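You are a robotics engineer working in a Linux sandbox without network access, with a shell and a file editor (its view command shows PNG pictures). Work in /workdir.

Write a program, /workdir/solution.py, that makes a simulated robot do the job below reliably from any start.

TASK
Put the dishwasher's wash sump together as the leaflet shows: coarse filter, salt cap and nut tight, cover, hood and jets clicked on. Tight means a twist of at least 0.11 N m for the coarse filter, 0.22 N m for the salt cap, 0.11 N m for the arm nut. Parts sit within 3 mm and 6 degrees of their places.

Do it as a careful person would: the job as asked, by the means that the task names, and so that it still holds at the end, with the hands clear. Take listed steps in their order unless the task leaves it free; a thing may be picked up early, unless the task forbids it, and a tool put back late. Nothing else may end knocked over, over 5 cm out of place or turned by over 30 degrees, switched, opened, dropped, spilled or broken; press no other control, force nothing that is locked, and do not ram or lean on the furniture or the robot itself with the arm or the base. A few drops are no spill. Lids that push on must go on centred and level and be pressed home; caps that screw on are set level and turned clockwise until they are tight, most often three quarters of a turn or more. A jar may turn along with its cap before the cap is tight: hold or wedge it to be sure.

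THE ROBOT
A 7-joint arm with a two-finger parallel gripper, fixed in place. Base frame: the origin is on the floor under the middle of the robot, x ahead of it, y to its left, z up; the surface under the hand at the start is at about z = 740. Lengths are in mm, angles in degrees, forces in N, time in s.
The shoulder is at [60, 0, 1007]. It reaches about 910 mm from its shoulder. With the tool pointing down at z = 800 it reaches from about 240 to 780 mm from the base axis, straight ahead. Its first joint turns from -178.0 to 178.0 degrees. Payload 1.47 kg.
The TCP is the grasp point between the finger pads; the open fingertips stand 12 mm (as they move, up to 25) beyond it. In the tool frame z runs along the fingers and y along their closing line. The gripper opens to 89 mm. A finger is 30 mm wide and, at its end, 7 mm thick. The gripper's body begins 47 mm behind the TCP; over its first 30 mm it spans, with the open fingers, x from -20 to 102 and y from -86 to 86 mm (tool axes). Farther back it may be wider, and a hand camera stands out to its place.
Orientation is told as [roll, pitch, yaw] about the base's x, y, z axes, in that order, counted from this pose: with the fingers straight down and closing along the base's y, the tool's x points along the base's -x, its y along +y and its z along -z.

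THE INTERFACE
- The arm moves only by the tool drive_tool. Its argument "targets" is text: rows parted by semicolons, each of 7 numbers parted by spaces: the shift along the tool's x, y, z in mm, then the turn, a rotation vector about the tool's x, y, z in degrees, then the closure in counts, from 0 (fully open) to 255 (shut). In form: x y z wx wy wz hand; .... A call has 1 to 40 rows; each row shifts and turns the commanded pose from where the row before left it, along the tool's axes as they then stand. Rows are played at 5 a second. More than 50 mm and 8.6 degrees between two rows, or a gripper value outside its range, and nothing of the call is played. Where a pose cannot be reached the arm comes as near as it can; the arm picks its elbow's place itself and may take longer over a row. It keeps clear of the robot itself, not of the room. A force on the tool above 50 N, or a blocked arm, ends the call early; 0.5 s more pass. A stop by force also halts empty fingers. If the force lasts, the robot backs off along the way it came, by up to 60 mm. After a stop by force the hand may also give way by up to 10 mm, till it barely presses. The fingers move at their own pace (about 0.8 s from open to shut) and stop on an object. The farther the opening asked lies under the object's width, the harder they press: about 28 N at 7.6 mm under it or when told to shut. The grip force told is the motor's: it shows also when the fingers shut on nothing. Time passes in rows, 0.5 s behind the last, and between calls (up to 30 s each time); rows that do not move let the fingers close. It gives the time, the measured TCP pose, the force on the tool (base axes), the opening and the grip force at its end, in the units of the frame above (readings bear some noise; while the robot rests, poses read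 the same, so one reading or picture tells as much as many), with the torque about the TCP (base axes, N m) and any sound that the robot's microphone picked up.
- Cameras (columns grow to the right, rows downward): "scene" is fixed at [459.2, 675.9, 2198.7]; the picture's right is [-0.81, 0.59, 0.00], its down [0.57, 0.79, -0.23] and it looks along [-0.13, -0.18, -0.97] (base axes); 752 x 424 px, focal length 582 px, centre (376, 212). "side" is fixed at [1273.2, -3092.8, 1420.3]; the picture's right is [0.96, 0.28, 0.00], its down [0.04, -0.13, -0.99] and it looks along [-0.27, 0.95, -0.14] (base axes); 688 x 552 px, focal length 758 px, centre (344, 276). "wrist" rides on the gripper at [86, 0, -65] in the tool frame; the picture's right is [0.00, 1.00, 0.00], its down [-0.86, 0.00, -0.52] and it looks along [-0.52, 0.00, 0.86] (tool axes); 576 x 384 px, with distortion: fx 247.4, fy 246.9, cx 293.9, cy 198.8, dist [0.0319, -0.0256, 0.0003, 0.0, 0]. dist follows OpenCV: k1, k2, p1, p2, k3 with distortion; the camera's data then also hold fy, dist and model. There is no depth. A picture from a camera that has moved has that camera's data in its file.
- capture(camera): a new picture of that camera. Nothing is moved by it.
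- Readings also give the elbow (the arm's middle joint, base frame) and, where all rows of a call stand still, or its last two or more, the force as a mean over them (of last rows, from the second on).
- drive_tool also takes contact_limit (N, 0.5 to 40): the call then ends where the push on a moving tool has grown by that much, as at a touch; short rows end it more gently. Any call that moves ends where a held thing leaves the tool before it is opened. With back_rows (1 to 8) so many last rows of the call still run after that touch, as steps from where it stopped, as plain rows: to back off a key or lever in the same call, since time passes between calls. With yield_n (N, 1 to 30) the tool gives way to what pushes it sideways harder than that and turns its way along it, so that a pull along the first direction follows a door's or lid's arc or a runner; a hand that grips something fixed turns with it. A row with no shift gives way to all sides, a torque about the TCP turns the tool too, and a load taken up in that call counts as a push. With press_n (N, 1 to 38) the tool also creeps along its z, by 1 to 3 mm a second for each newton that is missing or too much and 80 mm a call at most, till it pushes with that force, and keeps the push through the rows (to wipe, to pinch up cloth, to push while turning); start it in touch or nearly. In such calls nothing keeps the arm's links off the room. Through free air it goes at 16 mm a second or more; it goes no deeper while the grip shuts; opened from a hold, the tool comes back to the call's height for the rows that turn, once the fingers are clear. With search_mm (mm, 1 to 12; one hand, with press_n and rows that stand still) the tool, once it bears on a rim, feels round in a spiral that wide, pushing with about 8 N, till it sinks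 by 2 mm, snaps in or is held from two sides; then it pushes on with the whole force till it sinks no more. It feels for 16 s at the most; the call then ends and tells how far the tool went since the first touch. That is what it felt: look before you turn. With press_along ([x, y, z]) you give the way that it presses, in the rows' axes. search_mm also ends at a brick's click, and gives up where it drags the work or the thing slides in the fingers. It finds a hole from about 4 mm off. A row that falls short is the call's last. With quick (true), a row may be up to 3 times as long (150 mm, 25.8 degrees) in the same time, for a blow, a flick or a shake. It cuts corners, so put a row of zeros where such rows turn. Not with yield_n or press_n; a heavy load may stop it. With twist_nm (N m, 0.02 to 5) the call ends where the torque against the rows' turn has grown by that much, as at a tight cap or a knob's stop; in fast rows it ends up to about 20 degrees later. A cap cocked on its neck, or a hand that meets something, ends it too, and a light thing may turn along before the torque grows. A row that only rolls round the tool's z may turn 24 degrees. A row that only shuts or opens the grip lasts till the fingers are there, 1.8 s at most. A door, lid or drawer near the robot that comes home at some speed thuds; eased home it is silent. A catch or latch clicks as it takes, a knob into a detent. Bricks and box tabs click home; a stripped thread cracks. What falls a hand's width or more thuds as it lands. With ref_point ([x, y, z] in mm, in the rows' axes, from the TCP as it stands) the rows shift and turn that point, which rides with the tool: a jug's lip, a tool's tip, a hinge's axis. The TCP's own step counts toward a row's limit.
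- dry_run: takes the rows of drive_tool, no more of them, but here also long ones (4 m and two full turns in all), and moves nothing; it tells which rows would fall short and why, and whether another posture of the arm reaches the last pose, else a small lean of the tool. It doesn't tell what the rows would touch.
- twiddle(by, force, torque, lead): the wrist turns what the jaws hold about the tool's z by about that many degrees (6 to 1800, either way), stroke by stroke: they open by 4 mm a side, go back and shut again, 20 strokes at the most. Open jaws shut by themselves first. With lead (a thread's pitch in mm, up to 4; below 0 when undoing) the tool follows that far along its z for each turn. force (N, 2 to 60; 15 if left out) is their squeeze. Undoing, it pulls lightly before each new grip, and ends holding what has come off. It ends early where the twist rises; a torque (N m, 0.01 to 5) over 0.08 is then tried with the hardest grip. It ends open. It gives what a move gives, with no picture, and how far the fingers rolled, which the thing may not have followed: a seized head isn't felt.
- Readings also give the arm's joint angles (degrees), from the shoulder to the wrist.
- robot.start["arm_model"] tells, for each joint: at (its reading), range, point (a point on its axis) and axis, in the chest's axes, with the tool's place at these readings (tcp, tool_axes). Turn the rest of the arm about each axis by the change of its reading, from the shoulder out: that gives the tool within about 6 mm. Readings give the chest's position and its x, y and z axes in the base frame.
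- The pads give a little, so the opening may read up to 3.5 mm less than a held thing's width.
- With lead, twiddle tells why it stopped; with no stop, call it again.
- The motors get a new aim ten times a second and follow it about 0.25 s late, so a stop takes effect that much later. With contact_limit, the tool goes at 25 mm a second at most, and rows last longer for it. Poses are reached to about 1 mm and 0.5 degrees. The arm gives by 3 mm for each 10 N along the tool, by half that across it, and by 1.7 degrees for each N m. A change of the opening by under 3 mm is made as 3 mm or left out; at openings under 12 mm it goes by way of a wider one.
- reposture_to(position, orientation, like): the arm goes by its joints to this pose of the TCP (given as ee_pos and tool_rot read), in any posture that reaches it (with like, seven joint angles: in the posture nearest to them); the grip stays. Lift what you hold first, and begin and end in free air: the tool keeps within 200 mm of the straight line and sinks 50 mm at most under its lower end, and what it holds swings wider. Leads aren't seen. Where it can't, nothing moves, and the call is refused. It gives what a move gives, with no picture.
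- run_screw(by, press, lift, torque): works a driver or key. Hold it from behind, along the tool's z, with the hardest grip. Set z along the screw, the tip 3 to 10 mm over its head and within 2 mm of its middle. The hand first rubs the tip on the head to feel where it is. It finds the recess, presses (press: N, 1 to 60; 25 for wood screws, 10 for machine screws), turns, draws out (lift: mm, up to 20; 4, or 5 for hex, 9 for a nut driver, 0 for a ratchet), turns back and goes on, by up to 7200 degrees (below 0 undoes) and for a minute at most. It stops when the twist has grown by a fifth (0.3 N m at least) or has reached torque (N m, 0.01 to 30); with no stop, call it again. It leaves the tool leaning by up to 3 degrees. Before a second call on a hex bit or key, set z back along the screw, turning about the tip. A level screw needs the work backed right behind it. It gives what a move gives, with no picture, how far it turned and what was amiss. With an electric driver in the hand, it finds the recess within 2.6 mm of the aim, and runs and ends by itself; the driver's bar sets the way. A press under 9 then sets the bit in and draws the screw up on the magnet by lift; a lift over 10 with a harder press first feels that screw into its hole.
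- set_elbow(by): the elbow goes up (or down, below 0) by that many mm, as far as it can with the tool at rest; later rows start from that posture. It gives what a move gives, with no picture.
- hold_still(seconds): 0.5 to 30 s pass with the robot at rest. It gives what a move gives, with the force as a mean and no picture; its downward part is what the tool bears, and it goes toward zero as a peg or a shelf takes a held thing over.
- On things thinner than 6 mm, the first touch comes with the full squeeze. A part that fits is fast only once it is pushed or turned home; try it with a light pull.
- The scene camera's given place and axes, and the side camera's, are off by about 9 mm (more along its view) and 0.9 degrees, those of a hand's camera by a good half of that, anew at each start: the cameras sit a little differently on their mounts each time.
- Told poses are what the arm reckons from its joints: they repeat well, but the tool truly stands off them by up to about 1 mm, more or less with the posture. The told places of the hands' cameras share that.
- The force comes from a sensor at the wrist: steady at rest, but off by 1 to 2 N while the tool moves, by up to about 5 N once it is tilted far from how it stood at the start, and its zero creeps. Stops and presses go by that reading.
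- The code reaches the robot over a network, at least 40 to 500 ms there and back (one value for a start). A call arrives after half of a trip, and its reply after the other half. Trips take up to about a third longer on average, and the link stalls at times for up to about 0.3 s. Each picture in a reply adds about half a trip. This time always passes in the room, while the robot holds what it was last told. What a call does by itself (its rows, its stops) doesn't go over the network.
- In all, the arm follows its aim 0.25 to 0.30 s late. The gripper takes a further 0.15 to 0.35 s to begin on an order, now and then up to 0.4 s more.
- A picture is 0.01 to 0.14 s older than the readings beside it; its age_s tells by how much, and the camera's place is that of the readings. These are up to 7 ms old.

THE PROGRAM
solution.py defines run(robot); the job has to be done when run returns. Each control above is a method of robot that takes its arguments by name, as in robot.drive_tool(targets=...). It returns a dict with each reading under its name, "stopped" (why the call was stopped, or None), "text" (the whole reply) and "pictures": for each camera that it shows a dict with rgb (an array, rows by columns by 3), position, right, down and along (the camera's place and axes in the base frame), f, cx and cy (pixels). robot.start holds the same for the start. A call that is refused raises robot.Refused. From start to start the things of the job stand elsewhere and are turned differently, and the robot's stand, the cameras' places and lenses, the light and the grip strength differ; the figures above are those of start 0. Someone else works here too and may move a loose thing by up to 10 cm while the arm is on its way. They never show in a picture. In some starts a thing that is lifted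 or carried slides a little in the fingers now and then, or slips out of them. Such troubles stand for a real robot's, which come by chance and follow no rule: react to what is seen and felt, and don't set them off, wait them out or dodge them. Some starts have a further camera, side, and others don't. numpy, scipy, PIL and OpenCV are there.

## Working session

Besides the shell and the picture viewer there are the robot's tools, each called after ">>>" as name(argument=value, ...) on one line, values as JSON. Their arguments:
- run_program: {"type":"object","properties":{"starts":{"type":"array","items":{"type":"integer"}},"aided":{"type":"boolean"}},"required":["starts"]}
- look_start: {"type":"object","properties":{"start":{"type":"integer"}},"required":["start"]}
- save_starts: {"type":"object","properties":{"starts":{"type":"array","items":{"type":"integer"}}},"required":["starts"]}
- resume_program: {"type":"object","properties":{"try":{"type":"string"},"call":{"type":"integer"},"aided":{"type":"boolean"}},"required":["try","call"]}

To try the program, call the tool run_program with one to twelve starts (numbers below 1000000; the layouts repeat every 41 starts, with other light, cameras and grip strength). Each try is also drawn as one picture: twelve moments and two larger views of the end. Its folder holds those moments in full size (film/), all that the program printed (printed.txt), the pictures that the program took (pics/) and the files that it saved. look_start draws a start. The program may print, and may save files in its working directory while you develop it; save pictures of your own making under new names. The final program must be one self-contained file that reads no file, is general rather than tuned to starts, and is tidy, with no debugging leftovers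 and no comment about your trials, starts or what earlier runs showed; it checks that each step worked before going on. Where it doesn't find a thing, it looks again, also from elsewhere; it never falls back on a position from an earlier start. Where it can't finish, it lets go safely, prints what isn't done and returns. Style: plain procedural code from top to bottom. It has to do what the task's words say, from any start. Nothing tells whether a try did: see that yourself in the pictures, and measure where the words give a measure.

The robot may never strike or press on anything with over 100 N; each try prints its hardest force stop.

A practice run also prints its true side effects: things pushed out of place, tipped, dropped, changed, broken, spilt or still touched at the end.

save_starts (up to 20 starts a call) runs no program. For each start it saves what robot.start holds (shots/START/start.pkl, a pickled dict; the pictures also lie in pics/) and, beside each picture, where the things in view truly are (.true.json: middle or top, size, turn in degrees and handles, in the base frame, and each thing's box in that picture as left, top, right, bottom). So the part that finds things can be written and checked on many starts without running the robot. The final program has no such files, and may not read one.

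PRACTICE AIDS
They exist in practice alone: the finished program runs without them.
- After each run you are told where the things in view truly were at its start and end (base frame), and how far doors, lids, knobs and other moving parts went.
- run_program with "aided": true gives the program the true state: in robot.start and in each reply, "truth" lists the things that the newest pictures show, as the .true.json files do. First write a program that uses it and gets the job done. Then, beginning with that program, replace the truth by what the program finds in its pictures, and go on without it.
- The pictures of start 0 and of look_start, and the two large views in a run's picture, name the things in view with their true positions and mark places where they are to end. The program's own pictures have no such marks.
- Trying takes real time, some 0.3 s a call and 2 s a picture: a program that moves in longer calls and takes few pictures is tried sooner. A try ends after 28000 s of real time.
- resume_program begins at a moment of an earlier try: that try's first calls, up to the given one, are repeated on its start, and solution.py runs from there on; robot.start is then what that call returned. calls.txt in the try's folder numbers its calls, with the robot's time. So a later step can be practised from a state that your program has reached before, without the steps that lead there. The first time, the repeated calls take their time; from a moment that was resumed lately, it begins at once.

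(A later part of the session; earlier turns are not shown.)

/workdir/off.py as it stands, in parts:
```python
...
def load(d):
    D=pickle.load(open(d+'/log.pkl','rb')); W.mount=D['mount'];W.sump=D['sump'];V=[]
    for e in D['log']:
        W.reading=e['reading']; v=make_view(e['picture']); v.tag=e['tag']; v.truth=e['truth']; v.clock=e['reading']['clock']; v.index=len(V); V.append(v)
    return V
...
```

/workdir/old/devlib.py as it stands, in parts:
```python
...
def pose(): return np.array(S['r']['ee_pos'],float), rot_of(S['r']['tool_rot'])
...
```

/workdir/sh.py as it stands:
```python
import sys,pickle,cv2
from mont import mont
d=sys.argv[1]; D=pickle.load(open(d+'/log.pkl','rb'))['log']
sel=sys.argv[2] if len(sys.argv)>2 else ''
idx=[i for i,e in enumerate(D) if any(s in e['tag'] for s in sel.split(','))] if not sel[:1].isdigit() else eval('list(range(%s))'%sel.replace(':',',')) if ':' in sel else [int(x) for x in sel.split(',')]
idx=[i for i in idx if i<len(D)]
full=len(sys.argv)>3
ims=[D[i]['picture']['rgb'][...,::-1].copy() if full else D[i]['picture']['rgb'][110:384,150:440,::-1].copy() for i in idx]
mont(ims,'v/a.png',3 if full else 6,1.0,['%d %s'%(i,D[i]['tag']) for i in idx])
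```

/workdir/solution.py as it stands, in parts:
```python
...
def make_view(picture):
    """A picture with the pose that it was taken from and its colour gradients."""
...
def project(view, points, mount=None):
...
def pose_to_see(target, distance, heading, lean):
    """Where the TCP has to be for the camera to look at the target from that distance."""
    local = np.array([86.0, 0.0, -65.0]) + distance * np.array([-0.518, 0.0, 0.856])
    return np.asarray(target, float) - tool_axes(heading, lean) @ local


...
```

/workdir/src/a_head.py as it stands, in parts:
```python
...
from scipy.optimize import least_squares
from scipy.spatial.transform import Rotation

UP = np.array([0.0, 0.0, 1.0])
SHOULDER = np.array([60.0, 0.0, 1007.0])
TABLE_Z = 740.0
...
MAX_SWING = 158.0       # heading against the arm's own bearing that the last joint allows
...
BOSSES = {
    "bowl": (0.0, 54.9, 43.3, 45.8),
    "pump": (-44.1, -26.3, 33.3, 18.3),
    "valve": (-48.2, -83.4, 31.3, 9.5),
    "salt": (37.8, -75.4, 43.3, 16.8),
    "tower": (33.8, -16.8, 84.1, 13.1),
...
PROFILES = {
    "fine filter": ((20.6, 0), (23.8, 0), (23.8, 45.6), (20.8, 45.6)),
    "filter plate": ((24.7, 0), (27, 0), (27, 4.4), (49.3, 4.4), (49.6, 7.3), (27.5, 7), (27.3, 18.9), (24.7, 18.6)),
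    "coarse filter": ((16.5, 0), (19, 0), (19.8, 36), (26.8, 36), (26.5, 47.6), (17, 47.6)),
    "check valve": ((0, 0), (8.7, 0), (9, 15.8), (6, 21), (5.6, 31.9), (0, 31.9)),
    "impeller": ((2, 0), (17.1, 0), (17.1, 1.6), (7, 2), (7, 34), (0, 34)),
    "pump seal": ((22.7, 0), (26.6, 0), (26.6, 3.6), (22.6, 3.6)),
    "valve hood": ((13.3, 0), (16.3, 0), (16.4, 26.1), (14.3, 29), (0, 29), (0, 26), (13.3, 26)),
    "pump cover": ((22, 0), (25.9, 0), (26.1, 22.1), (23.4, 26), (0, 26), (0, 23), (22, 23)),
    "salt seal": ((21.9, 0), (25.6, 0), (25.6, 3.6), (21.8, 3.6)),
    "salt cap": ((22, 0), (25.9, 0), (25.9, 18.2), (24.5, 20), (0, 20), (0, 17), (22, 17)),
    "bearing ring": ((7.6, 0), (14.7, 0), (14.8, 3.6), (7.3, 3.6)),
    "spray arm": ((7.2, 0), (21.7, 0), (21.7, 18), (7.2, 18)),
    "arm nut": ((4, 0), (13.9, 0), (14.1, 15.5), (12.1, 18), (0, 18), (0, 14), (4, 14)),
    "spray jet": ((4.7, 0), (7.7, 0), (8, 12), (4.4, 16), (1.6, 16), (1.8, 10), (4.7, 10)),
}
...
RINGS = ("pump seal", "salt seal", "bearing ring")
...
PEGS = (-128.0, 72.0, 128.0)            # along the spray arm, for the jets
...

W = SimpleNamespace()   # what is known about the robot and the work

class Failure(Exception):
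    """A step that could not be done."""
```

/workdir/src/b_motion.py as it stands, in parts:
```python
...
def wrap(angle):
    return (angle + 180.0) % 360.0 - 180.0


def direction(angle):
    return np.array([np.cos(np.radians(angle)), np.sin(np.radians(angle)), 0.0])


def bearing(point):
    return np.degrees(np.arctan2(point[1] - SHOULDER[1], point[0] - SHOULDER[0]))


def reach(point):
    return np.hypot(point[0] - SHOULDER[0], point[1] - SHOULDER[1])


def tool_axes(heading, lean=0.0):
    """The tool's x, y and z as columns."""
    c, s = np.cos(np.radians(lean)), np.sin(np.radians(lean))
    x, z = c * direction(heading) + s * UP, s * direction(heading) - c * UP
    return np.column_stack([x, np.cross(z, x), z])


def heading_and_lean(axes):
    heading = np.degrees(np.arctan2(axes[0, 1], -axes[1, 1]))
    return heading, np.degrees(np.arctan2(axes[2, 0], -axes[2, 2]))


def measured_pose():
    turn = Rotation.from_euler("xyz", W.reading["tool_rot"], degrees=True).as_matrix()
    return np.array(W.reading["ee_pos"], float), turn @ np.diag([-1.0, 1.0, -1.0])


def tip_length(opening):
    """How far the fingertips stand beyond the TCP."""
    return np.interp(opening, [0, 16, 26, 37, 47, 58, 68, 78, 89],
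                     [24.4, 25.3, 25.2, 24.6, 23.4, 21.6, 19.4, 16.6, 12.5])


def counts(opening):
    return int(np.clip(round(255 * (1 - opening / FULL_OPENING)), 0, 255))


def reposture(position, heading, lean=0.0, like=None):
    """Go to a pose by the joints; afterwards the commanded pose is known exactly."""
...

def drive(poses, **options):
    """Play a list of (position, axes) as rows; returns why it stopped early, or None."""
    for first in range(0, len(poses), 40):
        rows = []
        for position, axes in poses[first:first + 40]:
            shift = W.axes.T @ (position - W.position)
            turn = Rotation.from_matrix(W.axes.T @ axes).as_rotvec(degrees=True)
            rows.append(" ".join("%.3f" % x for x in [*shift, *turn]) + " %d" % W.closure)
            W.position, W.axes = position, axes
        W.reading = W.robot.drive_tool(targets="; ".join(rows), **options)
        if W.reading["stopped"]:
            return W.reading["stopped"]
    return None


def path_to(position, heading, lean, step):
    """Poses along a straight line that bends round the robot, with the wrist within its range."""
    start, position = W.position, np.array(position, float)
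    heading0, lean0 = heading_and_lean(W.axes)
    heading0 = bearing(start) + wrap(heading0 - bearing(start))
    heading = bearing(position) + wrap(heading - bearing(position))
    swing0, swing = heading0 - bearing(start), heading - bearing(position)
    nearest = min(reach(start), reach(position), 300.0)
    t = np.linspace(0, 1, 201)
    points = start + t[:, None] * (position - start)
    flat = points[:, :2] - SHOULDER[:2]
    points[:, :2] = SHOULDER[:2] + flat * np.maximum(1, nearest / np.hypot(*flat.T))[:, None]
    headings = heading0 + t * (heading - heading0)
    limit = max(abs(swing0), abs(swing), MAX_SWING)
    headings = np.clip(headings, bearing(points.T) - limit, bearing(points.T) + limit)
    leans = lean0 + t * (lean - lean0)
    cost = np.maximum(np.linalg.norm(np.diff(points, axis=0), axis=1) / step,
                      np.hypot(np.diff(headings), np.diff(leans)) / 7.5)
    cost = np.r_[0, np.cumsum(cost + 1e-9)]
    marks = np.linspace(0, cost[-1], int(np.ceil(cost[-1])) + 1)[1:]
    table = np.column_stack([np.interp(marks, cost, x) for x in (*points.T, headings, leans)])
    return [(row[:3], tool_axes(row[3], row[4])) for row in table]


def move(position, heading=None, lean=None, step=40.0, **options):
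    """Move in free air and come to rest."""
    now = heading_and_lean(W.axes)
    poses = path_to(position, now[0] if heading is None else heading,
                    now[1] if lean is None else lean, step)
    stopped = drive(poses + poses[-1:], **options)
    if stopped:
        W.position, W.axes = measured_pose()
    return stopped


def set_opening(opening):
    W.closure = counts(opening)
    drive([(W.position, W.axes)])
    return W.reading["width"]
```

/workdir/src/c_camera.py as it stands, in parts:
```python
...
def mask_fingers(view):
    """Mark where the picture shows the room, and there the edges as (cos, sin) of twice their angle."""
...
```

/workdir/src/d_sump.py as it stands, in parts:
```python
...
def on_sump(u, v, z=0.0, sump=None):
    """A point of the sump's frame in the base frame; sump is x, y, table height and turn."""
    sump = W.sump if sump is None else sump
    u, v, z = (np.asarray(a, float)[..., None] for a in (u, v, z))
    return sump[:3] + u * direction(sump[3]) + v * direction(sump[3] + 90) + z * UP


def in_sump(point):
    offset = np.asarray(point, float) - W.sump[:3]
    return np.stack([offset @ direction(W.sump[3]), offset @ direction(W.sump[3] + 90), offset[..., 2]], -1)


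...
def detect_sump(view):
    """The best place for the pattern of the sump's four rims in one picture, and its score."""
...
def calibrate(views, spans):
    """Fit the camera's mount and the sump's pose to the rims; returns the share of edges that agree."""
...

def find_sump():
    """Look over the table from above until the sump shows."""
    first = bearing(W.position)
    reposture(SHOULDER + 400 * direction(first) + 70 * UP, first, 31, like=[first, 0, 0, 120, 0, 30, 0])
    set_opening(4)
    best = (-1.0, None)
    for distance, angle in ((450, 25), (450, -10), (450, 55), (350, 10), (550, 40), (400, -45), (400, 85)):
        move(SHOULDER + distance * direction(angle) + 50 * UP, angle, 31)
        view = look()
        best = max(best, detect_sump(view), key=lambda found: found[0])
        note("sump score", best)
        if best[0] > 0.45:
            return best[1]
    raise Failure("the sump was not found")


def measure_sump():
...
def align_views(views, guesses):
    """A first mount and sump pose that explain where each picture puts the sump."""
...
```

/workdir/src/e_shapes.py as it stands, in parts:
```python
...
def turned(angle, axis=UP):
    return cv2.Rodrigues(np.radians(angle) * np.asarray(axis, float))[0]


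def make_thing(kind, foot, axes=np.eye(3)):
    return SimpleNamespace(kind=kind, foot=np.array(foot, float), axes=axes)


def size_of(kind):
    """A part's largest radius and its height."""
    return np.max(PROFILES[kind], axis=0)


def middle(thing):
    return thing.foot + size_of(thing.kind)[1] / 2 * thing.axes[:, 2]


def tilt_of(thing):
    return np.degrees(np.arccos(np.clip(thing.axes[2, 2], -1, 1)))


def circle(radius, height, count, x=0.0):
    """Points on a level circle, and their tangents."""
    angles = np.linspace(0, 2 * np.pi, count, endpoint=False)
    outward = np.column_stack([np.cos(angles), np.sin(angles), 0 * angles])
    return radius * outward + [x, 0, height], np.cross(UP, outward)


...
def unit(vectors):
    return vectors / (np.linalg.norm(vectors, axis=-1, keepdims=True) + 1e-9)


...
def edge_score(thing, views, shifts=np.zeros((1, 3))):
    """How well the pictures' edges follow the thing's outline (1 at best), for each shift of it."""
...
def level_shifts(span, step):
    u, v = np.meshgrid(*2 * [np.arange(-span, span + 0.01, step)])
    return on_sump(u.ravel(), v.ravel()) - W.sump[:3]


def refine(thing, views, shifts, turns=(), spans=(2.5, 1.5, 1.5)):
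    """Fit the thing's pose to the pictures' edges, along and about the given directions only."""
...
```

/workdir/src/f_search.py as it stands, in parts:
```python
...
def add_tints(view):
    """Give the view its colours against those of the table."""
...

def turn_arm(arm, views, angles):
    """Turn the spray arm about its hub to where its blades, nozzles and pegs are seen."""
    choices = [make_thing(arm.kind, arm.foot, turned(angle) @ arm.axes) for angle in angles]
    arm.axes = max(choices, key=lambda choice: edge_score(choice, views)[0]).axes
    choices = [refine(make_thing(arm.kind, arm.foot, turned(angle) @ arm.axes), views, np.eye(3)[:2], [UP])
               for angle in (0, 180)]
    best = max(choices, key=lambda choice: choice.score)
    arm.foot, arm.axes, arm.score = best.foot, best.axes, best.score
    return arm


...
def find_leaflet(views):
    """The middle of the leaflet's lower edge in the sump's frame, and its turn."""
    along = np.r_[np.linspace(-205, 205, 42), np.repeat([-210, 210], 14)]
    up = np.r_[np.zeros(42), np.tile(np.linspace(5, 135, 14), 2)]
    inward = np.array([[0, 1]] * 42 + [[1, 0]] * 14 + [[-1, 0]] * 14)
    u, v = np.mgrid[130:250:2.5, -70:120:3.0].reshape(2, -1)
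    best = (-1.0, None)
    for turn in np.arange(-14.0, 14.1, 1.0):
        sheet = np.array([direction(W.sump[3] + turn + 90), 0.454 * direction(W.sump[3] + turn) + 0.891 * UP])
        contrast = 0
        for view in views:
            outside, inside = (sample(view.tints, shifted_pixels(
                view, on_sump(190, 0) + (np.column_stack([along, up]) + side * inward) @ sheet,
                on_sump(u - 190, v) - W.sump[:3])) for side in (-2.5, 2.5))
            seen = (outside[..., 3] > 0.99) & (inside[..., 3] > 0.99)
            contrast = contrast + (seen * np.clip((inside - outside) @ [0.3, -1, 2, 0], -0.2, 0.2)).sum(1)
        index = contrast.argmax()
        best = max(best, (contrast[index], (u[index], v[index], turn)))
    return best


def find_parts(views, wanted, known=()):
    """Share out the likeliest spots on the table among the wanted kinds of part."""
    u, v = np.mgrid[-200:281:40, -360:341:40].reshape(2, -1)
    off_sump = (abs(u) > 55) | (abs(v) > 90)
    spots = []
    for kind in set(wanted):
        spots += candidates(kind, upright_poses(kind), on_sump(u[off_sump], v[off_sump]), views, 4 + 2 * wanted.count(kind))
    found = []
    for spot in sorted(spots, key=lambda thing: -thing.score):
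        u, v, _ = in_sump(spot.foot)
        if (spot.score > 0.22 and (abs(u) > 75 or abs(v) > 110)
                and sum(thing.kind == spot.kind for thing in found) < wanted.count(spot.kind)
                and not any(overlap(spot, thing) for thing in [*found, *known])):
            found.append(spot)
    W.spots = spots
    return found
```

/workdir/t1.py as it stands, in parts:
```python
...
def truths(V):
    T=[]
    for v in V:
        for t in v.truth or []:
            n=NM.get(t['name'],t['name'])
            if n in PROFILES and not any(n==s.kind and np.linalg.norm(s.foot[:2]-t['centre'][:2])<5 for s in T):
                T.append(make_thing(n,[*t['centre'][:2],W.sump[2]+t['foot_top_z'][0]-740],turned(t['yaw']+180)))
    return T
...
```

```bash
cd /workdir && python - <<'E'
s=open('/workdir/src/a_head.py').read()
s=s.replace('''W = SimpleNamespace()''','''# How a part is gripped: the width between the fingers and the height of their tips over its foot.
GRIPS = {
    "fine filter": (47.3, 30), "filter plate": (55, 10), "coarse filter": (53.5, 38.5), "check valve": (11.6, 22),
    "impeller": (13.6, 24), "pump seal": (4, -2), "valve hood": (32.3, 10), "pump cover": (51.8, 8),
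    "salt seal": (4, -2), "salt cap": (52, 5), "bearing ring": (29, -2), "spray arm": (43.2, 4),
    "arm nut": (27.6, 6), "spray jet": (15.9, 4),
}
SEALS = ("pump seal", "salt seal")
SEAL_LEAN = 35.0        # a soft seal is pinched by its wall, with a corner of the fingers
CARRY_HEIGHT = 58.0     # clears every loose part, wherever it has been put

W = SimpleNamespace()''')
s+='''
class Lost(Failure):
    """A part is not where it was thought to be."""

'''
open('/workdir/src/a_head.py','w').write(s)

s=open('/workdir/src/b_motion.py').read()
a=s.index('def drive'); b=s.index('def path_to')
s=s[:a]+'''def drive(poses, **options):
    """Play a list of (position, axes) as rows; returns why it stopped early, or None."""
    for first in range(0, len(poses), 40):
        rows = []
        for position, axes in poses[first:first + 40]:
            shift = W.axes.T @ (position - W.position)
            turn = Rotation.from_matrix(W.axes.T @ axes).as_rotvec(degrees=True)
            rows.append(" ".join("%.3f" % x for x in [*shift, *turn]) + " %d" % W.closure)
            W.position, W.axes = position, axes
        W.reading = W.robot.drive_tool(targets="; ".join(rows), **options)
        W.heard += str(W.reading.get("heard") or "")
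        if W.reading.get("heard"): note("heard", W.reading["heard"])
        stopped = W.reading["stopped"]
        if stopped:
            if "as was asked" not in stopped: note("STOP", W.reading["text"][:300], W.reading["width"])
            W.position, W.axes = measured_pose()
            return stopped
    return None


'''+s[b:]
a=s.index('def move(')
s=s[:a]+'''def move(position, heading=None, lean=None, step=40.0, **options):
    """Move along a line and come to rest; returns why it stopped early, or None."""
    now = heading_and_lean(W.axes)
    poses = path_to(position, now[0] if heading is None else heading,
                    now[1] if lean is None else lean, step)
    return drive(poses + poses[-1:], **options)


def correct_pose():
    """In free air, take out what is left between the pose asked for and the pose reached."""
    for _ in range(3):
        position, axes = measured_pose()
        miss = np.linalg.norm(position - W.position), np.degrees(Rotation.from_matrix(axes.T @ W.axes).magnitude())
        if miss[0] < 0.25 and miss[1] < 0.25:
            return
        note("miss", (position - W.position).round(2), round(miss[1], 2))
        goal = W.position, *heading_and_lean(W.axes)
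        W.position, W.axes = position, axes
        move(*goal)
    if miss[0] > 2 or miss[1] > 2:
        raise Failure("the arm does not reach its pose")


def set_opening(opening):
    W.closure = counts(opening)
    drive([(W.position, W.axes)])
    return W.reading["width"]


def force():
    return np.array(W.reading["wrist_force"], float)
'''
s=s.replace("np.array([np.cos(np.radians(angle))","np.array([np.cos(np.radians(angle))")
open('/workdir/src/b_motion.py','w').write(s)

s=open('/workdir/src/d_sump.py').read()
a=s.index('def find_sump')
s=s[:a]+'''def align_views(views):
    """A first mount and sump pose that explain where each picture puts the sump; False if they disagree."""
    rims = np.array(list(BOSSES.values())).T[:3]
    seen = [(view, project(view, on_sump(*rims, sump))) for view, (score, sump) in zip(views, map(detect_sump, views))
            if score > 0.3 and np.linalg.norm(sump[:2] - W.sump[:2]) < 40 and abs(wrap(sump[3] - W.sump[3])) < 12]
    if len(seen) < 4:
        return False

    def errors(x):
        parts = [(project(view, on_sump(*rims, x[6:]), x[:6]) - pixels).ravel() for view, pixels in seen]
        return np.concatenate(parts + [x[:3] / 0.3, x[3:6] / 2, [(x[8] - TABLE_Z) * 3]])

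    fit = least_squares(errors, np.r_[W.mount, W.sump], loss="soft_l1")
    W.mount, W.sump = fit.x[:6], fit.x[6:]
    return True


def find_sump():
    """Look over the table until the sump shows, then walk round it; returns the views of that walk."""
    first = bearing(W.position)
    reposture(SHOULDER + 400 * direction(first) + 70 * UP, first, 31, like=[first, 0, 0, 120, 0, 30, 0])
    best = (-1.0, None)
    for distance, angle in ((450, 25), (450, -10), (450, 55), (350, 10), (550, 40), (400, -45), (400, 85), (500, 0)):
        move(SHOULDER + distance * direction(angle) + 50 * UP, angle, 31)
        best = max(best, detect_sump(look()), key=lambda found: found[0])
        note("sump score", best)
        if best[0] > 0.45 or (angle >= 40 and best[0] > 0.35):
            W.sump, best, views = best[1], (-1.0, None), []
            for swing, lean, distance in ((0, 31, 240), (-70, 31, 220), (-140, 0, 250), (-40, -10, 260),
                                          (60, 31, 220), (130, 0, 250)):
                heading = bearing(W.sump) + swing
                move(pose_to_see(on_sump(0, -10, 45), distance, heading, lean), heading, lean)
                views.append(look())
            if align_views(views) and calibrate(views, (4, 3, 2, 1.5)) > 0.4:
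                return views
            W.mount = np.zeros(6)
    raise Failure("the sump was not found")


def measure_sump(views):
    """Look at the sump from close by, to learn its pose and how the camera truly sits on the hand."""
    for u, v, z, heading, lean in ((-15, 70, 90, 130, 0), (10, 85, 90, 70, 0), (0, 95, 90, -90, 31), (50, -17, 150, 0, 0),
                                   (-85, -50, 90, 0, 31), (45, -105, 90, -60, 0), (-50, -70, 85, -130, 0)):
        travel(on_sump(u, v, z), W.sump[3] + heading, lean)
        views.append(look())
    for view in views:
        mask_fingers(view)
    agreement = calibrate(views, (3, 2, 1.5, 1.5))
    note("sump", W.sump.round(2), "mount", W.mount.round(2), "agreement", agreement)
    if agreement < 0.3:
        raise Failure("the sump's rims could not be measured")
'''
open('/workdir/src/d_sump.py','w').write(s)

s=open('/workdir/src/f_search.py').read()
s=s.replace("    W.spots = spots\n","").replace("    return best\n\n\ndef find_parts","    return best[1]\n\n\ndef find_parts")
s+='''

def look_down(u, v, distance=300):
    """A view of the table from straight above that point."""
    heading = W.sump[3]
    travel(pose_to_see(on_sump(u, v), distance, heading, 31), heading, 31)
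    return add_tints(look())


def survey(shift=0):
    """Pictures from above of the whole work area."""
    return [look_down(u + shift, v + shift)
            for u, v in ((-110, -250), (90, -250), (90, 0), (90, 250), (-110, 250), (-110, 0))]


def find_rest():
    """The rails that the rings lie on, as points."""
    rings = {thing.kind: thing.foot for thing in W.loose if thing.kind in RINGS and in_sump(thing.foot)[2] > 5}
    if len(rings) < 2:
        return np.zeros((0, 3))
    order = [kind for kind in RINGS if kind in rings]
    along = unit(rings[order[0]] - rings[order[-1]])
    centre = rings[order[0]] - {"pump seal": 79, "salt seal": -5}[order[0]] * along
    return np.array([centre + a * along + b * np.cross(UP, along) for a in np.arange(-108, 109, 4) for b in (-11, 0, 11)])


def take_stock():
    """Find the leaflet and all the loose parts."""
    views = survey()
    W.leaflet = find_leaflet(views)
    wanted = list(PROFILES) + 2 * ["spray jet"]
    W.loose = find_parts(views, wanted)
    if len(W.loose) < len(wanted):
        W.loose = find_parts(survey(-30), wanted)
    W.rest = find_rest()
    note("leaflet", W.leaflet, [(t.kind, in_sump(t.foot).round().tolist(), round(t.score, 2)) for t in W.loose if t.score < 0.5], len(W.loose))
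'''
open('/workdir/src/f_search.py','w').write(s)
E
cat > src/g_plan.py <<'E'

# ---------------------------------------------------------------- keeping clear of things

def column(x, y, radius, top):
    """Points on the side and the top of an upright cylinder that stands on the table."""
    count = max(8, int(radius))
    rings = [circle(radius, z, count)[0] for z in np.arange(top, W.sump[2], -10.0)]
    rings += [circle(r, top, count)[0] for r in np.arange(radius - 8, 0, -8.0)]
    return np.concatenate(rings) + [x, y, 0]


def block(u0, u1, v0, v1, top, spacing=10.0):
    """Points on a block that stands on the table, square to the sump."""
    u, v, z = np.meshgrid(*(np.linspace(a, b, int(abs(b - a) / spacing) + 2) for a, b in ((u0, u1), (v0, v1), (0, top))))
    skin = (u == u0) | (u == u1) | (v == v0) | (v == v1) | (z == top)
    return on_sump(u[skin], v[skin], z[skin])


def points_of(thing):
    """Points on the outside of a part."""
    radius, height = size_of(thing.kind)
    corners = [corner for corner in PROFILES[thing.kind] if corner[0] > 0]
    corners += [(r, (z + z2) / 2) for (r, z), (r2, z2) in zip(corners, corners[1:]) if z2 - z > 12]
    points = [circle(r, z, max(8, int(r)))[0] for r, z in corners] + [circle(radius / 2, height, 6)[0]]
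    if thing.kind == "spray arm":
        points += [[[x, side * (20.5 - 0.064 * abs(x)), z] for x in np.linspace(-145, 145, 37)
                    for side in (-1, 1) for z in (0, 16)], [[x, 0, 24] for x in PEGS]]
    return thing.foot + np.concatenate(points) @ thing.axes.T


def room_points():
    """The sump, the leaflet, the wall and the neighbouring kit."""
    shapes = [("bowl", 50, 43), ("pump", 27, 33), ("valve", 14, 31), ("salt", 27, 43),
              ("tower", 13.5, 84), ("tower", 7, 105), ("tower", 4.5, 118)]
    points = [column(*on_sump(*BOSSES[name][:2])[:2], radius, W.sump[2] + top) for name, radius, top in shapes]
    points += [block(-73, 73, -108, 108, 12), block(33, 57, -132, 132, 8), block(-220, 300, 390, 391, 400, 20),
               block(-62, 146, -510, -375, 115, 14), block(-215, -62, -450, -372, 30, 14)]
    u, v, turn = W.leaflet
    along, up, back = np.meshgrid(np.linspace(-212, 212, 36), np.linspace(0, 265, 24), [0, 0.5, 1])
    keep = (back == 0) | (abs(along) == 212)
    depth = 0.51 * up + back * (193 - 0.728 * up)
    points.append(on_sump(u, v) + depth[keep, None] * direction(W.sump[3] + turn)
                  + along[keep, None] * direction(W.sump[3] + turn + 90) + up[keep, None] * UP)
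    return np.concatenate(points + [W.rest])


def obstacles(but=None):
    return np.concatenate([room_points()] + [points_of(thing) for thing in W.loose + W.fitted if thing is not but])


def hand_boxes(opening):
    """The hand as boxes in the tool's frame, on the +y side: lowest and highest corners."""
    y, tip = opening / 2, tip_length(opening)
    return np.array([[[-15.5, y, tip - 41], [15.5, y + 7.5, tip]],
                     [[-9, y, tip - 41], [9, y + 14, tip - 9]],
                     [[-17, y, tip - 60], [17, y + 24, tip - 41]],
                     [[-20, 0, -77], [20, y + 42, tip - 55]],
                     [[-20, 0, -110], [102, 52, -47]],
                     [[-48, 0, -260], [48, 62, -77]]])


def clearance(points, position, axes, openings):
    """The least distance between the hand, at any of these openings, and the points."""
    local = (points - position) @ axes
    local[:, 1] = abs(local[:, 1])
    local = local[(local[:, 0] > -70) & (local[:, 0] < 125) & (local[:, 1] < 110) & (local[:, 2] < 50)]
    boxes = np.concatenate([hand_boxes(opening) for opening in openings])
    outside = np.maximum(boxes[:, None, 0] - local, local - boxes[:, None, 1])
    return (np.linalg.norm(np.maximum(outside, 0), axis=2) + np.minimum(outside.max(2), 0)).min(initial=20.0)


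def reach_margin(position, axes):
    """By how much the arm could still stretch or fold with the tool in this pose."""
    offset = position - 247 * axes[:, 2] - SHOULDER
    along = offset @ axes[:, 2]
    span = np.hypot(along, np.linalg.norm(offset - along * axes[:, 2]) - 76)
    return min(649 - span, span - 140)


def carried(position=None, axes=None):
    """The held part as it stands with the tool in that pose (or in its present one)."""
    position, axes = (W.position, W.axes) if position is None else (position, axes)
    return make_thing(W.held.kind, position + axes @ W.held.foot, axes @ W.held.axes)


def depth_under_tcp(axes):
    """How far the hand and what it holds reach under the TCP."""
    tip = tip_length(W.reading["width"])
    points = np.array([[-15.5, 0, tip], [15.5, 0, tip], [102, 0, -47], [-48, 0, -77]])
    if W.held:
        points = np.concatenate([points, points_of(W.held)])
    return -(points @ axes[2]).min()


def way_is_clear(poses, points, openings):
    tree = cKDTree(points) if W.held else None
    for position, axes in poses:
        if clearance(points, position, axes, openings) < 9:
            return False
        if W.held and tree.query(points_of(carried(position, axes)), distance_upper_bound=20)[0].min() < 9:
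            return False
    return True


def travel(position, heading, lean, opening=None):
    """Go up, across at the lowest height that clears everything, and down to a pose."""
    start, start_axes, position = W.position, W.axes, np.array(position, float)
    angles = heading_and_lean(start_axes)
    openings = [W.reading["width"]] + ([] if opening is None else [opening])
    points = obstacles()
    floor = W.sump[2] + CARRY_HEIGHT + max(depth_under_tcp(start_axes), depth_under_tcp(tool_axes(heading, lean)))
    for level in floor + np.arange(0, 200, 15.0):
        corners = [np.array([*end[:2], max(end[2], level)]) for end in (start, position)]
        if way_is_clear(path_from(corners[0], *angles, corners[1], heading, lean, 10)[::-1], points, openings):
            break
    else:
        note("NO CLEAR WAY")
    if corners[0][2] > start[2] + 1:
        go(path_from(start, *angles, corners[0], *angles, 25))
    if opening is not None:
        W.closure = counts(opening)
    poses = path_from(corners[0], *angles, corners[1], heading, lean, 40)
    if corners[1][2] > position[2] + 1:
        poses += 2 * poses[-1:] + path_from(corners[1], heading, lean, position, heading, lean, 25)
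    go(poses + poses[-1:])


def go(poses):
    """Drive through free air, where any stop is a mishap."""
    stopped = drive(poses)
    if W.held and W.reading["width"] < 0.55 * W.grip_width:
        raise Lost("the %s slipped out of the fingers" % W.held.kind)
    if stopped:
        raise Failure("the arm was stopped: " + stopped)
E
python - <<'E'
s=open('/workdir/src/b_motion.py').read()
s=s.replace('''def path_to(position, heading, lean, step):''','''def path_from(start, heading0, lean0, position, heading, lean, step):''')
s=s.replace('''    start, position = W.position, np.array(position, float)
    heading0, lean0 = heading_and_lean(W.axes)
''','')
s=s.replace('''path_to(position, now[0] if heading is None else heading,
                    now[1] if lean is None else lean, step)''','''path_from(W.position, *now, np.array(position, float), now[0] if heading is None else heading,
                      now[1] if lean is None else lean, step)''')
open('/workdir/src/b_motion.py','w').write(s)
s=open('/workdir/src/a_head.py').read()
s=s.replace("from scipy.spatial.transform","from scipy.spatial import cKDTree\nfrom scipy.spatial.transform")
open('/workdir/src/a_head.py','w').write(s)
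E
cat > src/h_handle.py <<'E'

# ---------------------------------------------------------------- picking up and setting down

def grasp_position(thing, axes):
    """Where the TCP has to be to grip an upright part with the tool at these axes."""
    width, tips = GRIPS[thing.kind]
    tips = max(thing.foot[2] + tips, W.sump[2] + 0.8) - thing.foot[2]
    slant = axes[2, 0]
    inset = 11.0 if thing.kind in SEALS else min(8.0, 40 * abs(slant))
    point = thing.foot + (tips + (15 - inset) * abs(slant)) * UP
    if thing.kind in SEALS:
        return point + (size_of(thing.kind)[0] - 2) * axes[:, 1] + 9 * axes[:, 0] - tip_length(width) * axes[:, 2] + 1.2 * UP
    return point + np.sign(slant) * inset * axes[:, 0] - tip_length(width) * axes[:, 2]


def jaw_gap(kind):
    """The opening with which the fingers go round a part."""
    return GRIPS[kind][0] + 11


def pose_margin(points, position, axes, openings):
    """The room round the hand on its way down to a pose; below zero where it cannot get there."""
    if min(reach_margin(position + rise * UP, axes) for rise in (0, 70)) < 8:
        return -99.0
    return min(clearance(points, position + rise * UP, axes, openings) for rise in (0, 30, 60))


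def plan_grasp(thing, extra=(), leans=(0, 10, -10, 20, -20, 30, 38, 45)):
    """The best heading and lean to grip the thing with, or None where there is no room."""
    points = np.concatenate([obstacles(but=thing), *extra])
    points = points[np.linalg.norm(points[:, :2] - thing.foot[:2], axis=1) < 260]
    headings = bearing(thing.foot) + np.arange(-150, 151, 10.0)
    if thing.kind == "spray arm":
        along = np.degrees(np.arctan2(thing.axes[1, 0], thing.axes[0, 0]))
        headings = [h for h in (along, along + 180) if abs(wrap(h - bearing(thing.foot))) < MAX_SWING]
    now, best = heading_and_lean(W.axes)[0] - bearing(W.position), (-np.inf, None)
    for lean in (SEAL_LEAN,) if thing.kind in SEALS else leans:
        for heading in headings:
            axes = tool_axes(heading, lean)
            room = pose_margin(points, grasp_position(thing, axes), axes, (GRIPS[thing.kind][0], jaw_gap(thing.kind)))
            value = min(room, 9) - abs(wrap(heading - bearing(thing.foot)) - wrap(now)) / 120 - 6 * (lean != 0) - abs(lean) / 20
            if room > 1 and value > best[0]:
                best = (value, (heading, lean))
        if best[0] > 3:
            break
    return best[1]


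def sight(thing):
    """Look at a part from where the hand is, and set its place right; False if it is not there."""
    view = look()
    shifts = level_shifts(9, 0.75)
    thing.foot = thing.foot + shifts[edge_score(thing, [view], shifts).argmax()]
    if thing.kind == "spray arm":
        turn_arm(thing, [view], np.arange(-9, 9.1, 1.0), both_ways=False)
    refine(thing, [view], np.eye(3)[:2], [UP] if thing.kind == "spray arm" else [])
    note("sight", thing.kind, round(thing.score, 2), miss(thing))
    return thing.score > 0.3


def lower(height, limit=3.0, step=1.5):
    """Go down gently till the TCP is at that height or something is touched; True at a touch."""
    position, axes = W.position, W.axes
    stopped = move([*position[:2], height], step=step, contact_limit=limit)
    if stopped:
        W.position, W.axes = np.array([*position[:2], W.position[2]]), axes
    if W.held and W.reading["width"] < 0.55 * W.grip_width:
        raise Lost("the %s slipped out of the fingers" % W.held.kind)
    return bool(stopped)


def pick_up(thing):
    """Grip a loose part where it lies; returns the lean of the grip."""
    plan = plan_grasp(thing)
    if plan is None:
        raise Failure("there is no room to grip the " + thing.kind)
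    heading, lean = plan
    note("pick", thing.kind, in_sump(thing.foot).round(), "heading", round(wrap(heading - W.sump[3])), "lean", lean)
    hover = grasp_position(thing, tool_axes(heading, lean))
    hover[2] = max(hover[2] + 25, W.sump[2] + CARRY_HEIGHT + 28)
    travel(hover, heading, lean, jaw_gap(thing.kind))
    if not sight(thing):
        raise Lost("the %s is not where it was" % thing.kind)
    if thing.kind == "spray arm":
        along = np.degrees(np.arctan2(thing.axes[1, 0], thing.axes[0, 0]))
        heading += wrap(2 * (along - heading)) / 2
    position = grasp_position(thing, tool_axes(heading, lean))
    move([*position[:2], hover[2]], heading, lean)
    correct_pose()
    top = position[2] + size_of(thing.kind)[1] - GRIPS[thing.kind][1] + 4
    if (top < hover[2] and lower(top, 4, 5)) or (lower(position[2], 4, 2.5) and W.position[2] > position[2] + 1.5):
        raise Lost("the fingers met something at the " + thing.kind)
    W.grip_width = set_opening(0)
    drive([(W.position, W.axes)])
    W.grip_width = W.reading["width"]
    note("grip", W.grip_width, W.reading["gripper_force"])
    if abs(W.grip_width - GRIPS[thing.kind][0]) > 2.5:
        raise Lost("the fingers missed the " + thing.kind)
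    W.held = make_thing(thing.kind, (thing.foot - W.position) @ W.axes, W.axes.T @ thing.axes)
    W.loose = [other for other in W.loose if other is not thing]
    return lean


def check_grip():
    """Look at the held part; returns how far it has slid (mm) and turned (degrees) in the fingers."""
    view = look()
    expected, seen = carried(view.tcp, view.tool), carried(view.tcp, view.tool)
    x, y, z = view.tool.T
    if seen.kind in SEALS:
        refine(seen, [view], np.eye(3), np.eye(3)[:2], (5, 4, 2.5, 1.5))
    else:
        refine(seen, [view], [x, y, z], [y], (4, 2.5, 1.5))
    slide = (seen.foot - expected.foot) @ view.tool
    turn = np.degrees(Rotation.from_matrix(seen.axes @ expected.axes.T).as_rotvec()) @ view.tool
    note("in hand", "%.2f -> %.2f" % (edge_score(expected, [view])[0], seen.score), slide.round(1), turn.round(1), W.reading["width"], miss(seen))
    if seen.kind in SEALS and seen.score > 0.3:
        W.held = make_thing(seen.kind, (seen.foot - view.tcp) @ view.tool, view.tool.T @ seen.axes)


def let_go(rise, gap=None):
    """Open the fingers a little and draw them up off the part."""
    thing = carried()
    set_opening(gap or GRIPS[thing.kind][0] + 8)
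    W.held = None
    go(path_from(W.position, *heading_and_lean(W.axes), W.position + rise * UP, *heading_and_lean(W.axes), 12))
    return thing


def tcp_for(foot, axes):
    """Where the TCP has to be for the held part's foot to be there."""
    return foot - axes @ W.held.foot


def set_aside(extra=()):
    """Stand the held part on a free spot of the table that the hand reaches straight from above."""
    kind, (heading, lean) = W.held.kind, heading_and_lean(W.axes)
    points = np.concatenate([obstacles(), *extra])
    spots = on_sump(*np.mgrid[-170:200:15, -330:310:15].reshape(2, -1))
    room = cKDTree(points[:, :2]).query(spots[:, :2])[0] - size_of(kind)[0]
    value = np.minimum(room, 45) - np.linalg.norm(spots - W.position, axis=1) / 25
    value[(reach(spots.T) < 280) | (reach(spots.T) > 660) | (room < 12)] = -np.inf
    for spot in spots[np.argsort(-value)[:40]]:
        headings = sorted(bearing(spot) + np.arange(-150, 151, 15.0), key=lambda h: abs(wrap(h - heading)))
        for new_heading in headings:
            axes = tool_axes(new_heading, lean)
            if (pose_margin(points, tcp_for(spot, axes), axes, [jaw_gap(kind)]) > 8
                    and plan_grasp(make_thing(kind, spot), extra, leans=(0,))):
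                note("set aside", kind, in_sump(spot).round())
                travel(tcp_for(spot + CARRY_HEIGHT * UP, axes), new_heading, lean)
                position = tcp_for(spot, axes)
                lower(position[2] + 12, 3, 5) or lower(position[2] - 6)
                thing = let_go(size_of(kind)[1])
                W.loose.append(make_thing(kind, [*thing.foot[:2], W.sump[2]], np.eye(3)))
                return W.loose[-1]
    raise Failure("there is no free spot for the " + kind)


def locate(kind):
    """Search the table anew for a part of this kind."""
    others = [thing for thing in W.loose if thing.kind != kind]
    count = 1 if kind != "spray jet" else 3 - sum(thing.kind == kind for thing in W.fitted)
    for shift in (0, -30, 25):
        found = find_parts(survey(shift), count * [kind], others)
        note("locate", [(in_sump(t.foot).round(), round(t.score, 2)) for t in found])
        if found:
            W.loose = others + found
            return found[0]
    raise Failure("the %s was not found" % kind)


def fetch(kind):
    """Take a part of this kind into the hand, gripped as its fitting needs."""
    thing = next((thing for thing in W.loose if thing.kind == kind), None) or locate(kind)
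    if pick_up(thing) != 0 and kind not in SEALS:
        pick_up(set_aside())
E
cat > src/i_steps.py <<'E'

# ---------------------------------------------------------------- fitting the parts

def hover_over(foot, heading, rim):
    """Carry the held part to just over its place, clear of a rim at that height."""
    lean = heading_and_lean(W.axes)[1]
    axes = tool_axes(heading, lean)
    spot = np.array([*foot[:2], W.sump[2] + rim + 14])
    travel(tcp_for(spot, axes), heading, lean)
    check_grip()
    move(tcp_for(spot, axes), heading, lean)
    correct_pose()


def foot_height():
    return in_sump(carried().foot)[2]


def insert(depth):
    """Lower the held part till its foot is at that height, feeling for the way in if it lands on a rim."""
    lower(W.position[2] - foot_height() + depth - 2.5)
    note("inserted to", round(foot_height(), 1), "of", depth, force())
    if foot_height() > depth + 2:
        drive(3 * [(W.position, W.axes)], press_n=9, search_mm=3)
        note("search", W.reading["text"][:400])
        W.position, W.axes = measured_pose()
        lower(W.position[2] - foot_height() + depth - 2.5)
        note("inserted to", round(foot_height(), 1), "of", depth, force())
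    if foot_height() > depth + 2:
        raise Failure("the %s does not go in" % W.held.kind)


def push(lowest, limit):
    """Press down step by step till something snaps; the TCP stays over that height and under that force."""
    start, base, W.heard = W.position, force()[2], ""
    inward = -direction(bearing(start))
    for depth in np.arange(1.5, 22, 1.5):
        drive([(start - depth * UP + 0.2 * depth * inward, W.axes)] * 2)
        print("   push", round(W.reading["ee_pos"][2] - lowest, 1), force().round(), end=";")
        if "snap" in W.heard or force()[2] - base > limit or W.reading["ee_pos"][2] < lowest or W.reading["stopped"]:
            break
    move([*start[:2], W.reading["ee_pos"][2]], step=3)
    return "snap" in W.heard


def press_home(thing):
    """Click a part on with the shut fingertips."""
    top = thing.foot[2] + size_of(thing.kind)[1] + tip_length(0)
    move([*thing.foot[:2], max(top + 14, W.position[2])])
    set_opening(0)
    lower(top - 2)
    snapped = push(top - 2, 33)
    move(W.position + 20 * UP)
    return snapped


def twist():
    return W.reading["torque"][2]


def screw(foot, first, last, pitch, torque):
    """Turn the held part clockwise in strokes between two headings till it takes that torque; returns the turn."""
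    kind, total, snug = W.held.kind, 0.0, False
    lowest = foot[2] + GRIPS[kind][1] + tip_length(GRIPS[kind][0])
    height, base = W.position[2], twist()
    for _ in range(30):
        position = W.position
        if snug:
            for turn in np.arange(1.5, min(first - last, 60), 1.5):
                drive([(position, tool_axes(first - turn))] * 2)
                print("%.2f" % (twist() - base), end=" ")
                if twist() - base > torque:
                    return total + turn
            snug = False
        else:
            turns = np.linspace(0, first - last, int((first - last) / 8) + 2)[1:]
            snug = bool(drive([(position - (0.8 * min(turn / 8, 1) + pitch * turn / 360) * UP, tool_axes(first - turn))
                               for turn in turns], twist_nm=0.6 * torque))
            turn = wrap(first - bearing(foot)) - wrap(heading_and_lean(W.axes)[0] - bearing(foot))
        total += turn
        note("stroke", round(total), force().round(), W.reading["torque"], W.reading["width"])
        height = max(lowest, height - pitch * turn / 360)
        set_opening(GRIPS[kind][0] + 8)
        heading = first - turn
        move([*foot[:2], height], heading, 0)
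        drive([(W.position, tool_axes(h)) for h in np.linspace(heading, first, int(turn / 22) + 2)[1:]] + [(W.position, tool_axes(first))])
        base = twist()
        if abs(set_opening(0) - GRIPS[kind][0]) > 3:
            raise Lost("the %s came off its thread" % kind)
    raise Failure("the %s does not get tight" % kind)


def sits(thing, shown_from=-1.0):
    """Look whether the part is in its place."""
    view = look()
    seen = make_thing(thing.kind, thing.foot, thing.axes)
    seen.shown = lambda points: points[:, 2] > shown_from
    rises = np.arange(-3, 20, 0.5)
    scores = edge_score(seen, [view], rises[:, None] * UP)
    seen.foot = seen.foot + rises[scores.argmax()] * UP
    refine(seen, [view], np.eye(3), np.eye(3)[:2])
    note("SITS", thing.kind, "rise", rises[scores.argmax()], "score %.2f %.2f" % (scores.max(), seen.score),
         (seen.foot - thing.foot).round(1), "tilt %.1f" % tilt_of(seen), miss(thing))
    return abs(rises[scores.argmax()]) < 2.2 and scores.max() > 0.25


def seat(kind, boss, height):
    return make_thing(kind, on_sump(*BOSSES[boss][:2], height), turned(W.sump[3] + 90))


def back_off(thing, gap=None):
    """Let go of the fitted part and rise till it is in full view."""
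    let_go(size_of(thing.kind)[1] - GRIPS[thing.kind][1] + 22, gap)


def drop_in(kind, boss, height, heading, rim, shown_from):
    """Fit a part that only has to be lowered into its place."""
    thing = seat(kind, boss, height)
    fetch(kind)
    if kind == "spray arm":
        heading = 90 if W.held.axes[0, 0] > 0 else -90
    hover_over(thing.foot, W.sump[3] + heading, rim)
    insert(height)
    back_off(thing)
    if kind == "bearing ring":
        move(W.position + 15 * UP)
    sits(thing, shown_from)
    return thing


def click_on(kind, boss, height, heading):
    thing = seat(kind, boss, height)
    fetch(kind)
    hover_over(thing.foot, W.sump[3] + heading, 46)
    insert(height + 1.5)
    snapped = push(W.position[2] - 3.5, 27)
    back_off(thing)
    if not (snapped or press_home(thing)):
        raise Failure("the %s does not click on" % kind)
    sits(thing)
    return thing


def screw_on(kind, boss, height, first, last, rim, start, pitch, torque):
    thing = seat(kind, boss, height)
    fetch(kind)
    hover_over(thing.foot, W.sump[3] + first, rim)
    insert(start)
    total = screw(thing.foot, W.sump[3] + first, W.sump[3] + last, pitch, torque)
    note("tight after", total)
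    back_off(thing)
    sits(thing, 30 if kind == "coarse filter" else -1)
    return thing


def lay_seal(kind, boss, height):
    thing = seat(kind, boss, height)
    fetch(kind)
    rim = BOSSES[boss][2]
    hover_over(thing.foot, W.sump[3], 46)
    lower(W.position[2] - foot_height() + rim - 2, 1.5)
    note("seal down to", foot_height() - rim)
    let_go(25, 11)
    if not sits(thing):
        comb(thing, boss)
        sits(thing)
    return thing


def comb(thing, boss):
    """Push a seal down its boss with a finger on either side."""
    gap = 2 * PROFILES[thing.kind][0][0] + 2
    top = thing.foot[2] + 3.6 + tip_length(gap)
    for heading in (-125, -60) if boss == "salt" else (-125, 140):
        travel([*thing.foot[:2], top + 32], W.sump[3] + heading, 0, gap)
        correct_pose()
        lower(top - 1, 6)
        note("comb", W.position[2] - top)
        move([*thing.foot[:2], top + 40], step=12)


def measure_arm():
    """Look how far the spray arm has turned on its tower."""
    arm = next(thing for thing in W.fitted if thing.kind == "spray arm")
    view, before = look(), arm.axes
    choices = [make_thing(arm.kind, arm.foot, turned(angle) @ before) for angle in np.arange(-30, 30.1, 0.5)]
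    best = refine(max(choices, key=lambda choice: edge_score(choice, [view])[0]), [view], [], [UP])
    arm.axes = best.axes
    note("arm yaw", round(np.degrees(np.arctan2(arm.axes[1, 0], arm.axes[0, 0])) - W.sump[3], 1), round(best.score, 2), miss(arm))
    return arm


def click_jet(peg):
    arm = next(thing for thing in W.fitted if thing.kind == "spray arm")
    fetch("spray jet")
    heading = W.sump[3] + (-90 if peg > 0 else 90)
    hover_over(arm.foot + peg * arm.axes[:, 0], heading, 125)
    measure_arm()
    thing = make_thing("spray jet", arm.foot + peg * arm.axes[:, 0] + 16 * UP)
    move(tcp_for(thing.foot + 12 * UP, W.axes))
    correct_pose()
    insert(105)
    snapped = push(W.position[2] - 12, 21)
    back_off(thing)
    if not snapped:
        raise Failure("a jet does not click on")
    sits(thing)
    return thing


def make_room_for_arm():
    """Move the nut and the jets that the fitted arm would keep the hand from."""
    arm = [points_of(seat("spray arm", "tower", 88))]
    for thing in [thing for thing in W.loose if thing.kind in ("arm nut", "spray jet")]:
        if plan_grasp(thing, arm, leans=(0,)) is None:
            pick_up(thing)
            set_aside(arm)


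STEPS = [
    (drop_in, "fine filter", "bowl", 12, 115, 46, 28),
    (drop_in, "filter plate", "bowl", 39, 115, 58, 4),
    (screw_on, "coarse filter", "bowl", 22, 120, -120, 58, 26.7, 4.8, 0.2),
    (drop_in, "check valve", "valve", 12, -110, 44, 19),
    (drop_in, "impeller", "pump", 12, -120, 44, 21),
    (lay_seal, "pump seal", "pump", 22),
    (click_on, "valve hood", "valve", 21, -110),
    (click_on, "pump cover", "pump", 26, -125),
    (lay_seal, "salt seal", "salt", 26),
    (screw_on, "salt cap", "salt", 30, -45, -128, 46, 36.8, 3.2, 0.34),
    (drop_in, "bearing ring", "tower", 84, 0, 118, -1),
    (drop_in, "spray arm", "tower", 88, 90, 118, -1),
    (screw_on, "arm nut", "tower", 107, 130, -130, 118, 113.9, 1.2, 0.19),
    (click_jet, PEGS[0]), (click_jet, PEGS[1]), (click_jet, PEGS[2]),
]
E
cat > src/z_run.py <<'E'


def attempt(step, *details):
    """Do a step; where its part gets lost, look for it and begin again."""
    for _ in range(4):
        try:
            W.fitted.append(step(*details))
            return
        except Lost as mishap:
            note("LOST", mishap)
            kind = details[0] if step is not click_jet else "spray jet"
            W.held = None
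            look()
            set_opening(min(GRIPS[kind][0] + 11, 88))
            locate(kind)
    raise Failure("gave up")


def run(robot):
    begin(robot)
    W.held, W.heard, W.loose, W.fitted, W.rest, W.leaflet = None, "", [], [], np.zeros((0, 3)), (140, 20, 0)
    try:
        measure_sump(find_sump())
        take_stock()
        for step in STEPS:
            W.tag = str(step[1])
            if step[1] == "spray arm":
                make_room_for_arm()
            attempt(*step)
        travel(on_sump(-100, 0, 250), W.sump[3], 31)
        look()
    except Failure as failure:
        note("FAILED", failure)
    finally:
        dump()
E
cat > src/dev.py <<'E'

import pickle
LOG = []
np.set_printoptions(suppress=True, legacy='1.25')
def note(*a): print('[%.0f]' % W.reading['clock'], *a)
def miss(thing):
    T=[t for t in getattr(W,'truth',None) or [] if t['name'].replace('pump imp','imp')==thing.kind]
    if not T: return ''
    t=min(T,key=lambda t:np.linalg.norm(t['centre']-middle(thing)))
    c=middle(thing)+(3*UP if thing.kind=='spray arm' else 0)
    return 'TRUE%s t%s'%((np.array(t['centre'])-c).round(1),t['tilt'])+(' y%.0f'%wrap(t['yaw']+180-W.sump[3]) if thing.kind=='spray arm' else '')
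def look():
    r = W.robot.capture(camera="wrist")
    v = make_view(r["pictures"]["wrist"])
    W.truth = r.get('truth')
    p=dict(r["pictures"]["wrist"]); p['rgb']=cv2.imencode('.png',p['rgb'])[1]
    import sys, copy
    LOG.append(dict(picture=p, reading={k:W.reading[k] for k in ('ee_pos','tool_rot','width','clock','joint angles')}, truth=r.get('truth'), tag=getattr(W,'tag','')+' '+sys._getframe(1).f_code.co_name,
        state=copy.deepcopy({k:[SimpleNamespace(kind=t.kind,foot=t.foot,axes=t.axes) for t in x] if isinstance(x,list) else x for k,x in vars(W).items() if k not in ('robot','reading','truth')})))
    v.index = len(LOG)-1
    return v
def dump(**kw):
    pickle.dump(dict(log=LOG, mount=W.mount, sump=getattr(W,'sump',None), **kw), open('log.pkl','wb'))
def begin(robot):
    W.robot, W.reading, W.closure, W.mount, W.tag = robot, robot.start, 0, np.zeros(6), ''
    W.position, W.axes = measured_pose()
    LOG.clear()
E
python - <<'E'
s=open('/workdir/src/f_search.py').read()
s=s.replace('def turn_arm(arm, views, angles):','def turn_arm(arm, views, angles, both_ways=True):').replace("for angle in (0, 180)]","for angle in ((0, 180) if both_ways else (0,))]")
open('/workdir/src/f_search.py','w').write(s)
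s=open('/workdir/off.py').read()
s=s.replace("W.reading=e['reading']; v=","W.reading=e['reading']; e['picture']['rgb']=e['picture']['rgb'] if e['picture']['rgb'].ndim==3 else cv2.imdecode(e['picture']['rgb'],1); v=").replace("v.tag=e['tag'];","v.tag=e['tag']; v.state=e.get('state');")
open('/workdir/off.py','w').write(s)
s=open('/workdir/sh.py').read()
s=s.replace("sel=sys.argv[2]","for e in D: e['picture']['rgb']=e['picture']['rgb'] if e['picture']['rgb'].ndim==3 else cv2.imdecode(e['picture']['rgb'],1)\nsel=sys.argv[2]",1)
open('/workdir/sh.py','w').write(s)
E
cat > mk.sh <<'E'
cd /workdir && cat src/[a-y]_*.py src/dev.py src/z_run.py $1 > solution.py && python -m pyflakes solution.py 2>/dev/null | grep -v "redefinition\|unused"; python -c "import solution"
E
sh mk.sh; cat > t3.py <<'E'
exec(open('t1.py').read().split("if __name__")[0])
V=load('runs/008_start3'); W.loose=truths(V); W.fitted=[]; W.leaflet=(212,17,-8); W.held=None; W.rest=find_rest(); W.position,W.axes=on_sump(0,0,200),tool_axes(0)
print(in_sump(W.rest).mean(0))
for t in W.loose:
    t0=time.time(); p=plan_grasp(t); print(t.kind,p,round(time.time()-t0,2),(grasp_position(t,tool_axes(*p))-middle(t))@tool_axes(*p) if 'seal' in t.kind else '')
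P=room_points(); print(len(P))
for u, v, z, heading, lean in ((-15, 70, 90, 130, 0), (10, 85, 90, 70, 0), (0, 95, 90, -90, 31), (50, -17, 150, 0, 0),(-85, -50, 90, 0, 31), (45, -105, 90, -60, 0), (-50, -70, 85, -130, 0)): print(clearance(P,on_sump(u,v,z),tool_axes(heading,lean),[88.7]).round(),end=' ')
E
python t3.py
```

```text
[  56.13677238 -266.71669088    9.        ]
fine filter (24.94879115929419, 0) 0.04 
filter plate (38.81407483429036, 0) 0.03 
impeller (4.845564310627722, 0) 0.08 Traceback (most recent call last):
  File "/workdir/t3.py", line 5, in <module>
    t0=time.time(); p=plan_grasp(t); print(t.kind,p,round(time.time()-t0,2),(grasp_position(t,tool_axes(*p))-middle(t))@tool_axes(*p) if 'seal' in t.kind else '')
                                                                                              ~~~~~~~~~^^^^
TypeError: __main__.tool_axes() argument after * must be an iterable, not NoneType
```

```bash
cd /workdir && python - <<'E'
s=open('/workdir/src/h_handle.py').read()
a=s.index('    inset = 11.0'); b=s.index('def pose_margin')
s=s[:a]+'''    inset = 10.0 if thing.kind in SEALS else min(8.0, 40 * abs(slant))
    point = thing.foot + (tips + (15 - inset) * abs(slant)) * UP
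    if thing.kind in SEALS:
        point = point + (size_of(thing.kind)[0] - 1) * axes[:, 1]
    return point + np.sign(slant) * inset * axes[:, 0] - tip_length(width) * axes[:, 2]


def jaw_gap(kind):
    """The opening with which the fingers go round a part."""
    return GRIPS[kind][0] + (8.5 if kind in SEALS else 11)


'''+s[b:]
s=s.replace("if room > 1 and value","if room > (-2.2 if thing.kind in RINGS else 1) and value").replace("W.position[2] > position[2] + 1.5","W.position[2] > position[2] + 2.5")
open('/workdir/src/h_handle.py','w').write(s)
E
python t3.py && sh mk.sh
```

```text
[  56.13677238 -266.71669088    9.        ]
fine filter (24.94879115929419, 0) 0.04 
filter plate (38.81407483429036, 0) 0.03 
impeller (4.845564310627722, 0) 0.07 
pump seal (-1.894542986109073, 35.0) 0.04 [  9.46535918  25.6        -23.86145378]
salt seal (-94.79143166293743, 35.0) 0.05 [  9.46535918  24.6        -23.86145378]
bearing ring (-8.32837706204101, 0) 0.33 
spray arm (92.0, 0) 0.01 
coarse filter (14.109697480388618, 0) 0.03 
pump cover (21.08312256669873, 0) 0.05 
valve hood (-35.37000615525986, 0) 0.04 
salt cap (-59.625248156123924, 0) 0.06 
arm nut (65.13668964777806, -20) 0.36 
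spray jet (-8.145748285152214, 0) 0.08 
spray jet (-24.546048722533463, 0) 0.06 
check valve (-62.2276180444459, 0) 0.02 
spray jet (-46.1932073055647, 0) 0.03 
5196
20.0 20.0 20.0 20.0 20.0 20.0 20.0 
```

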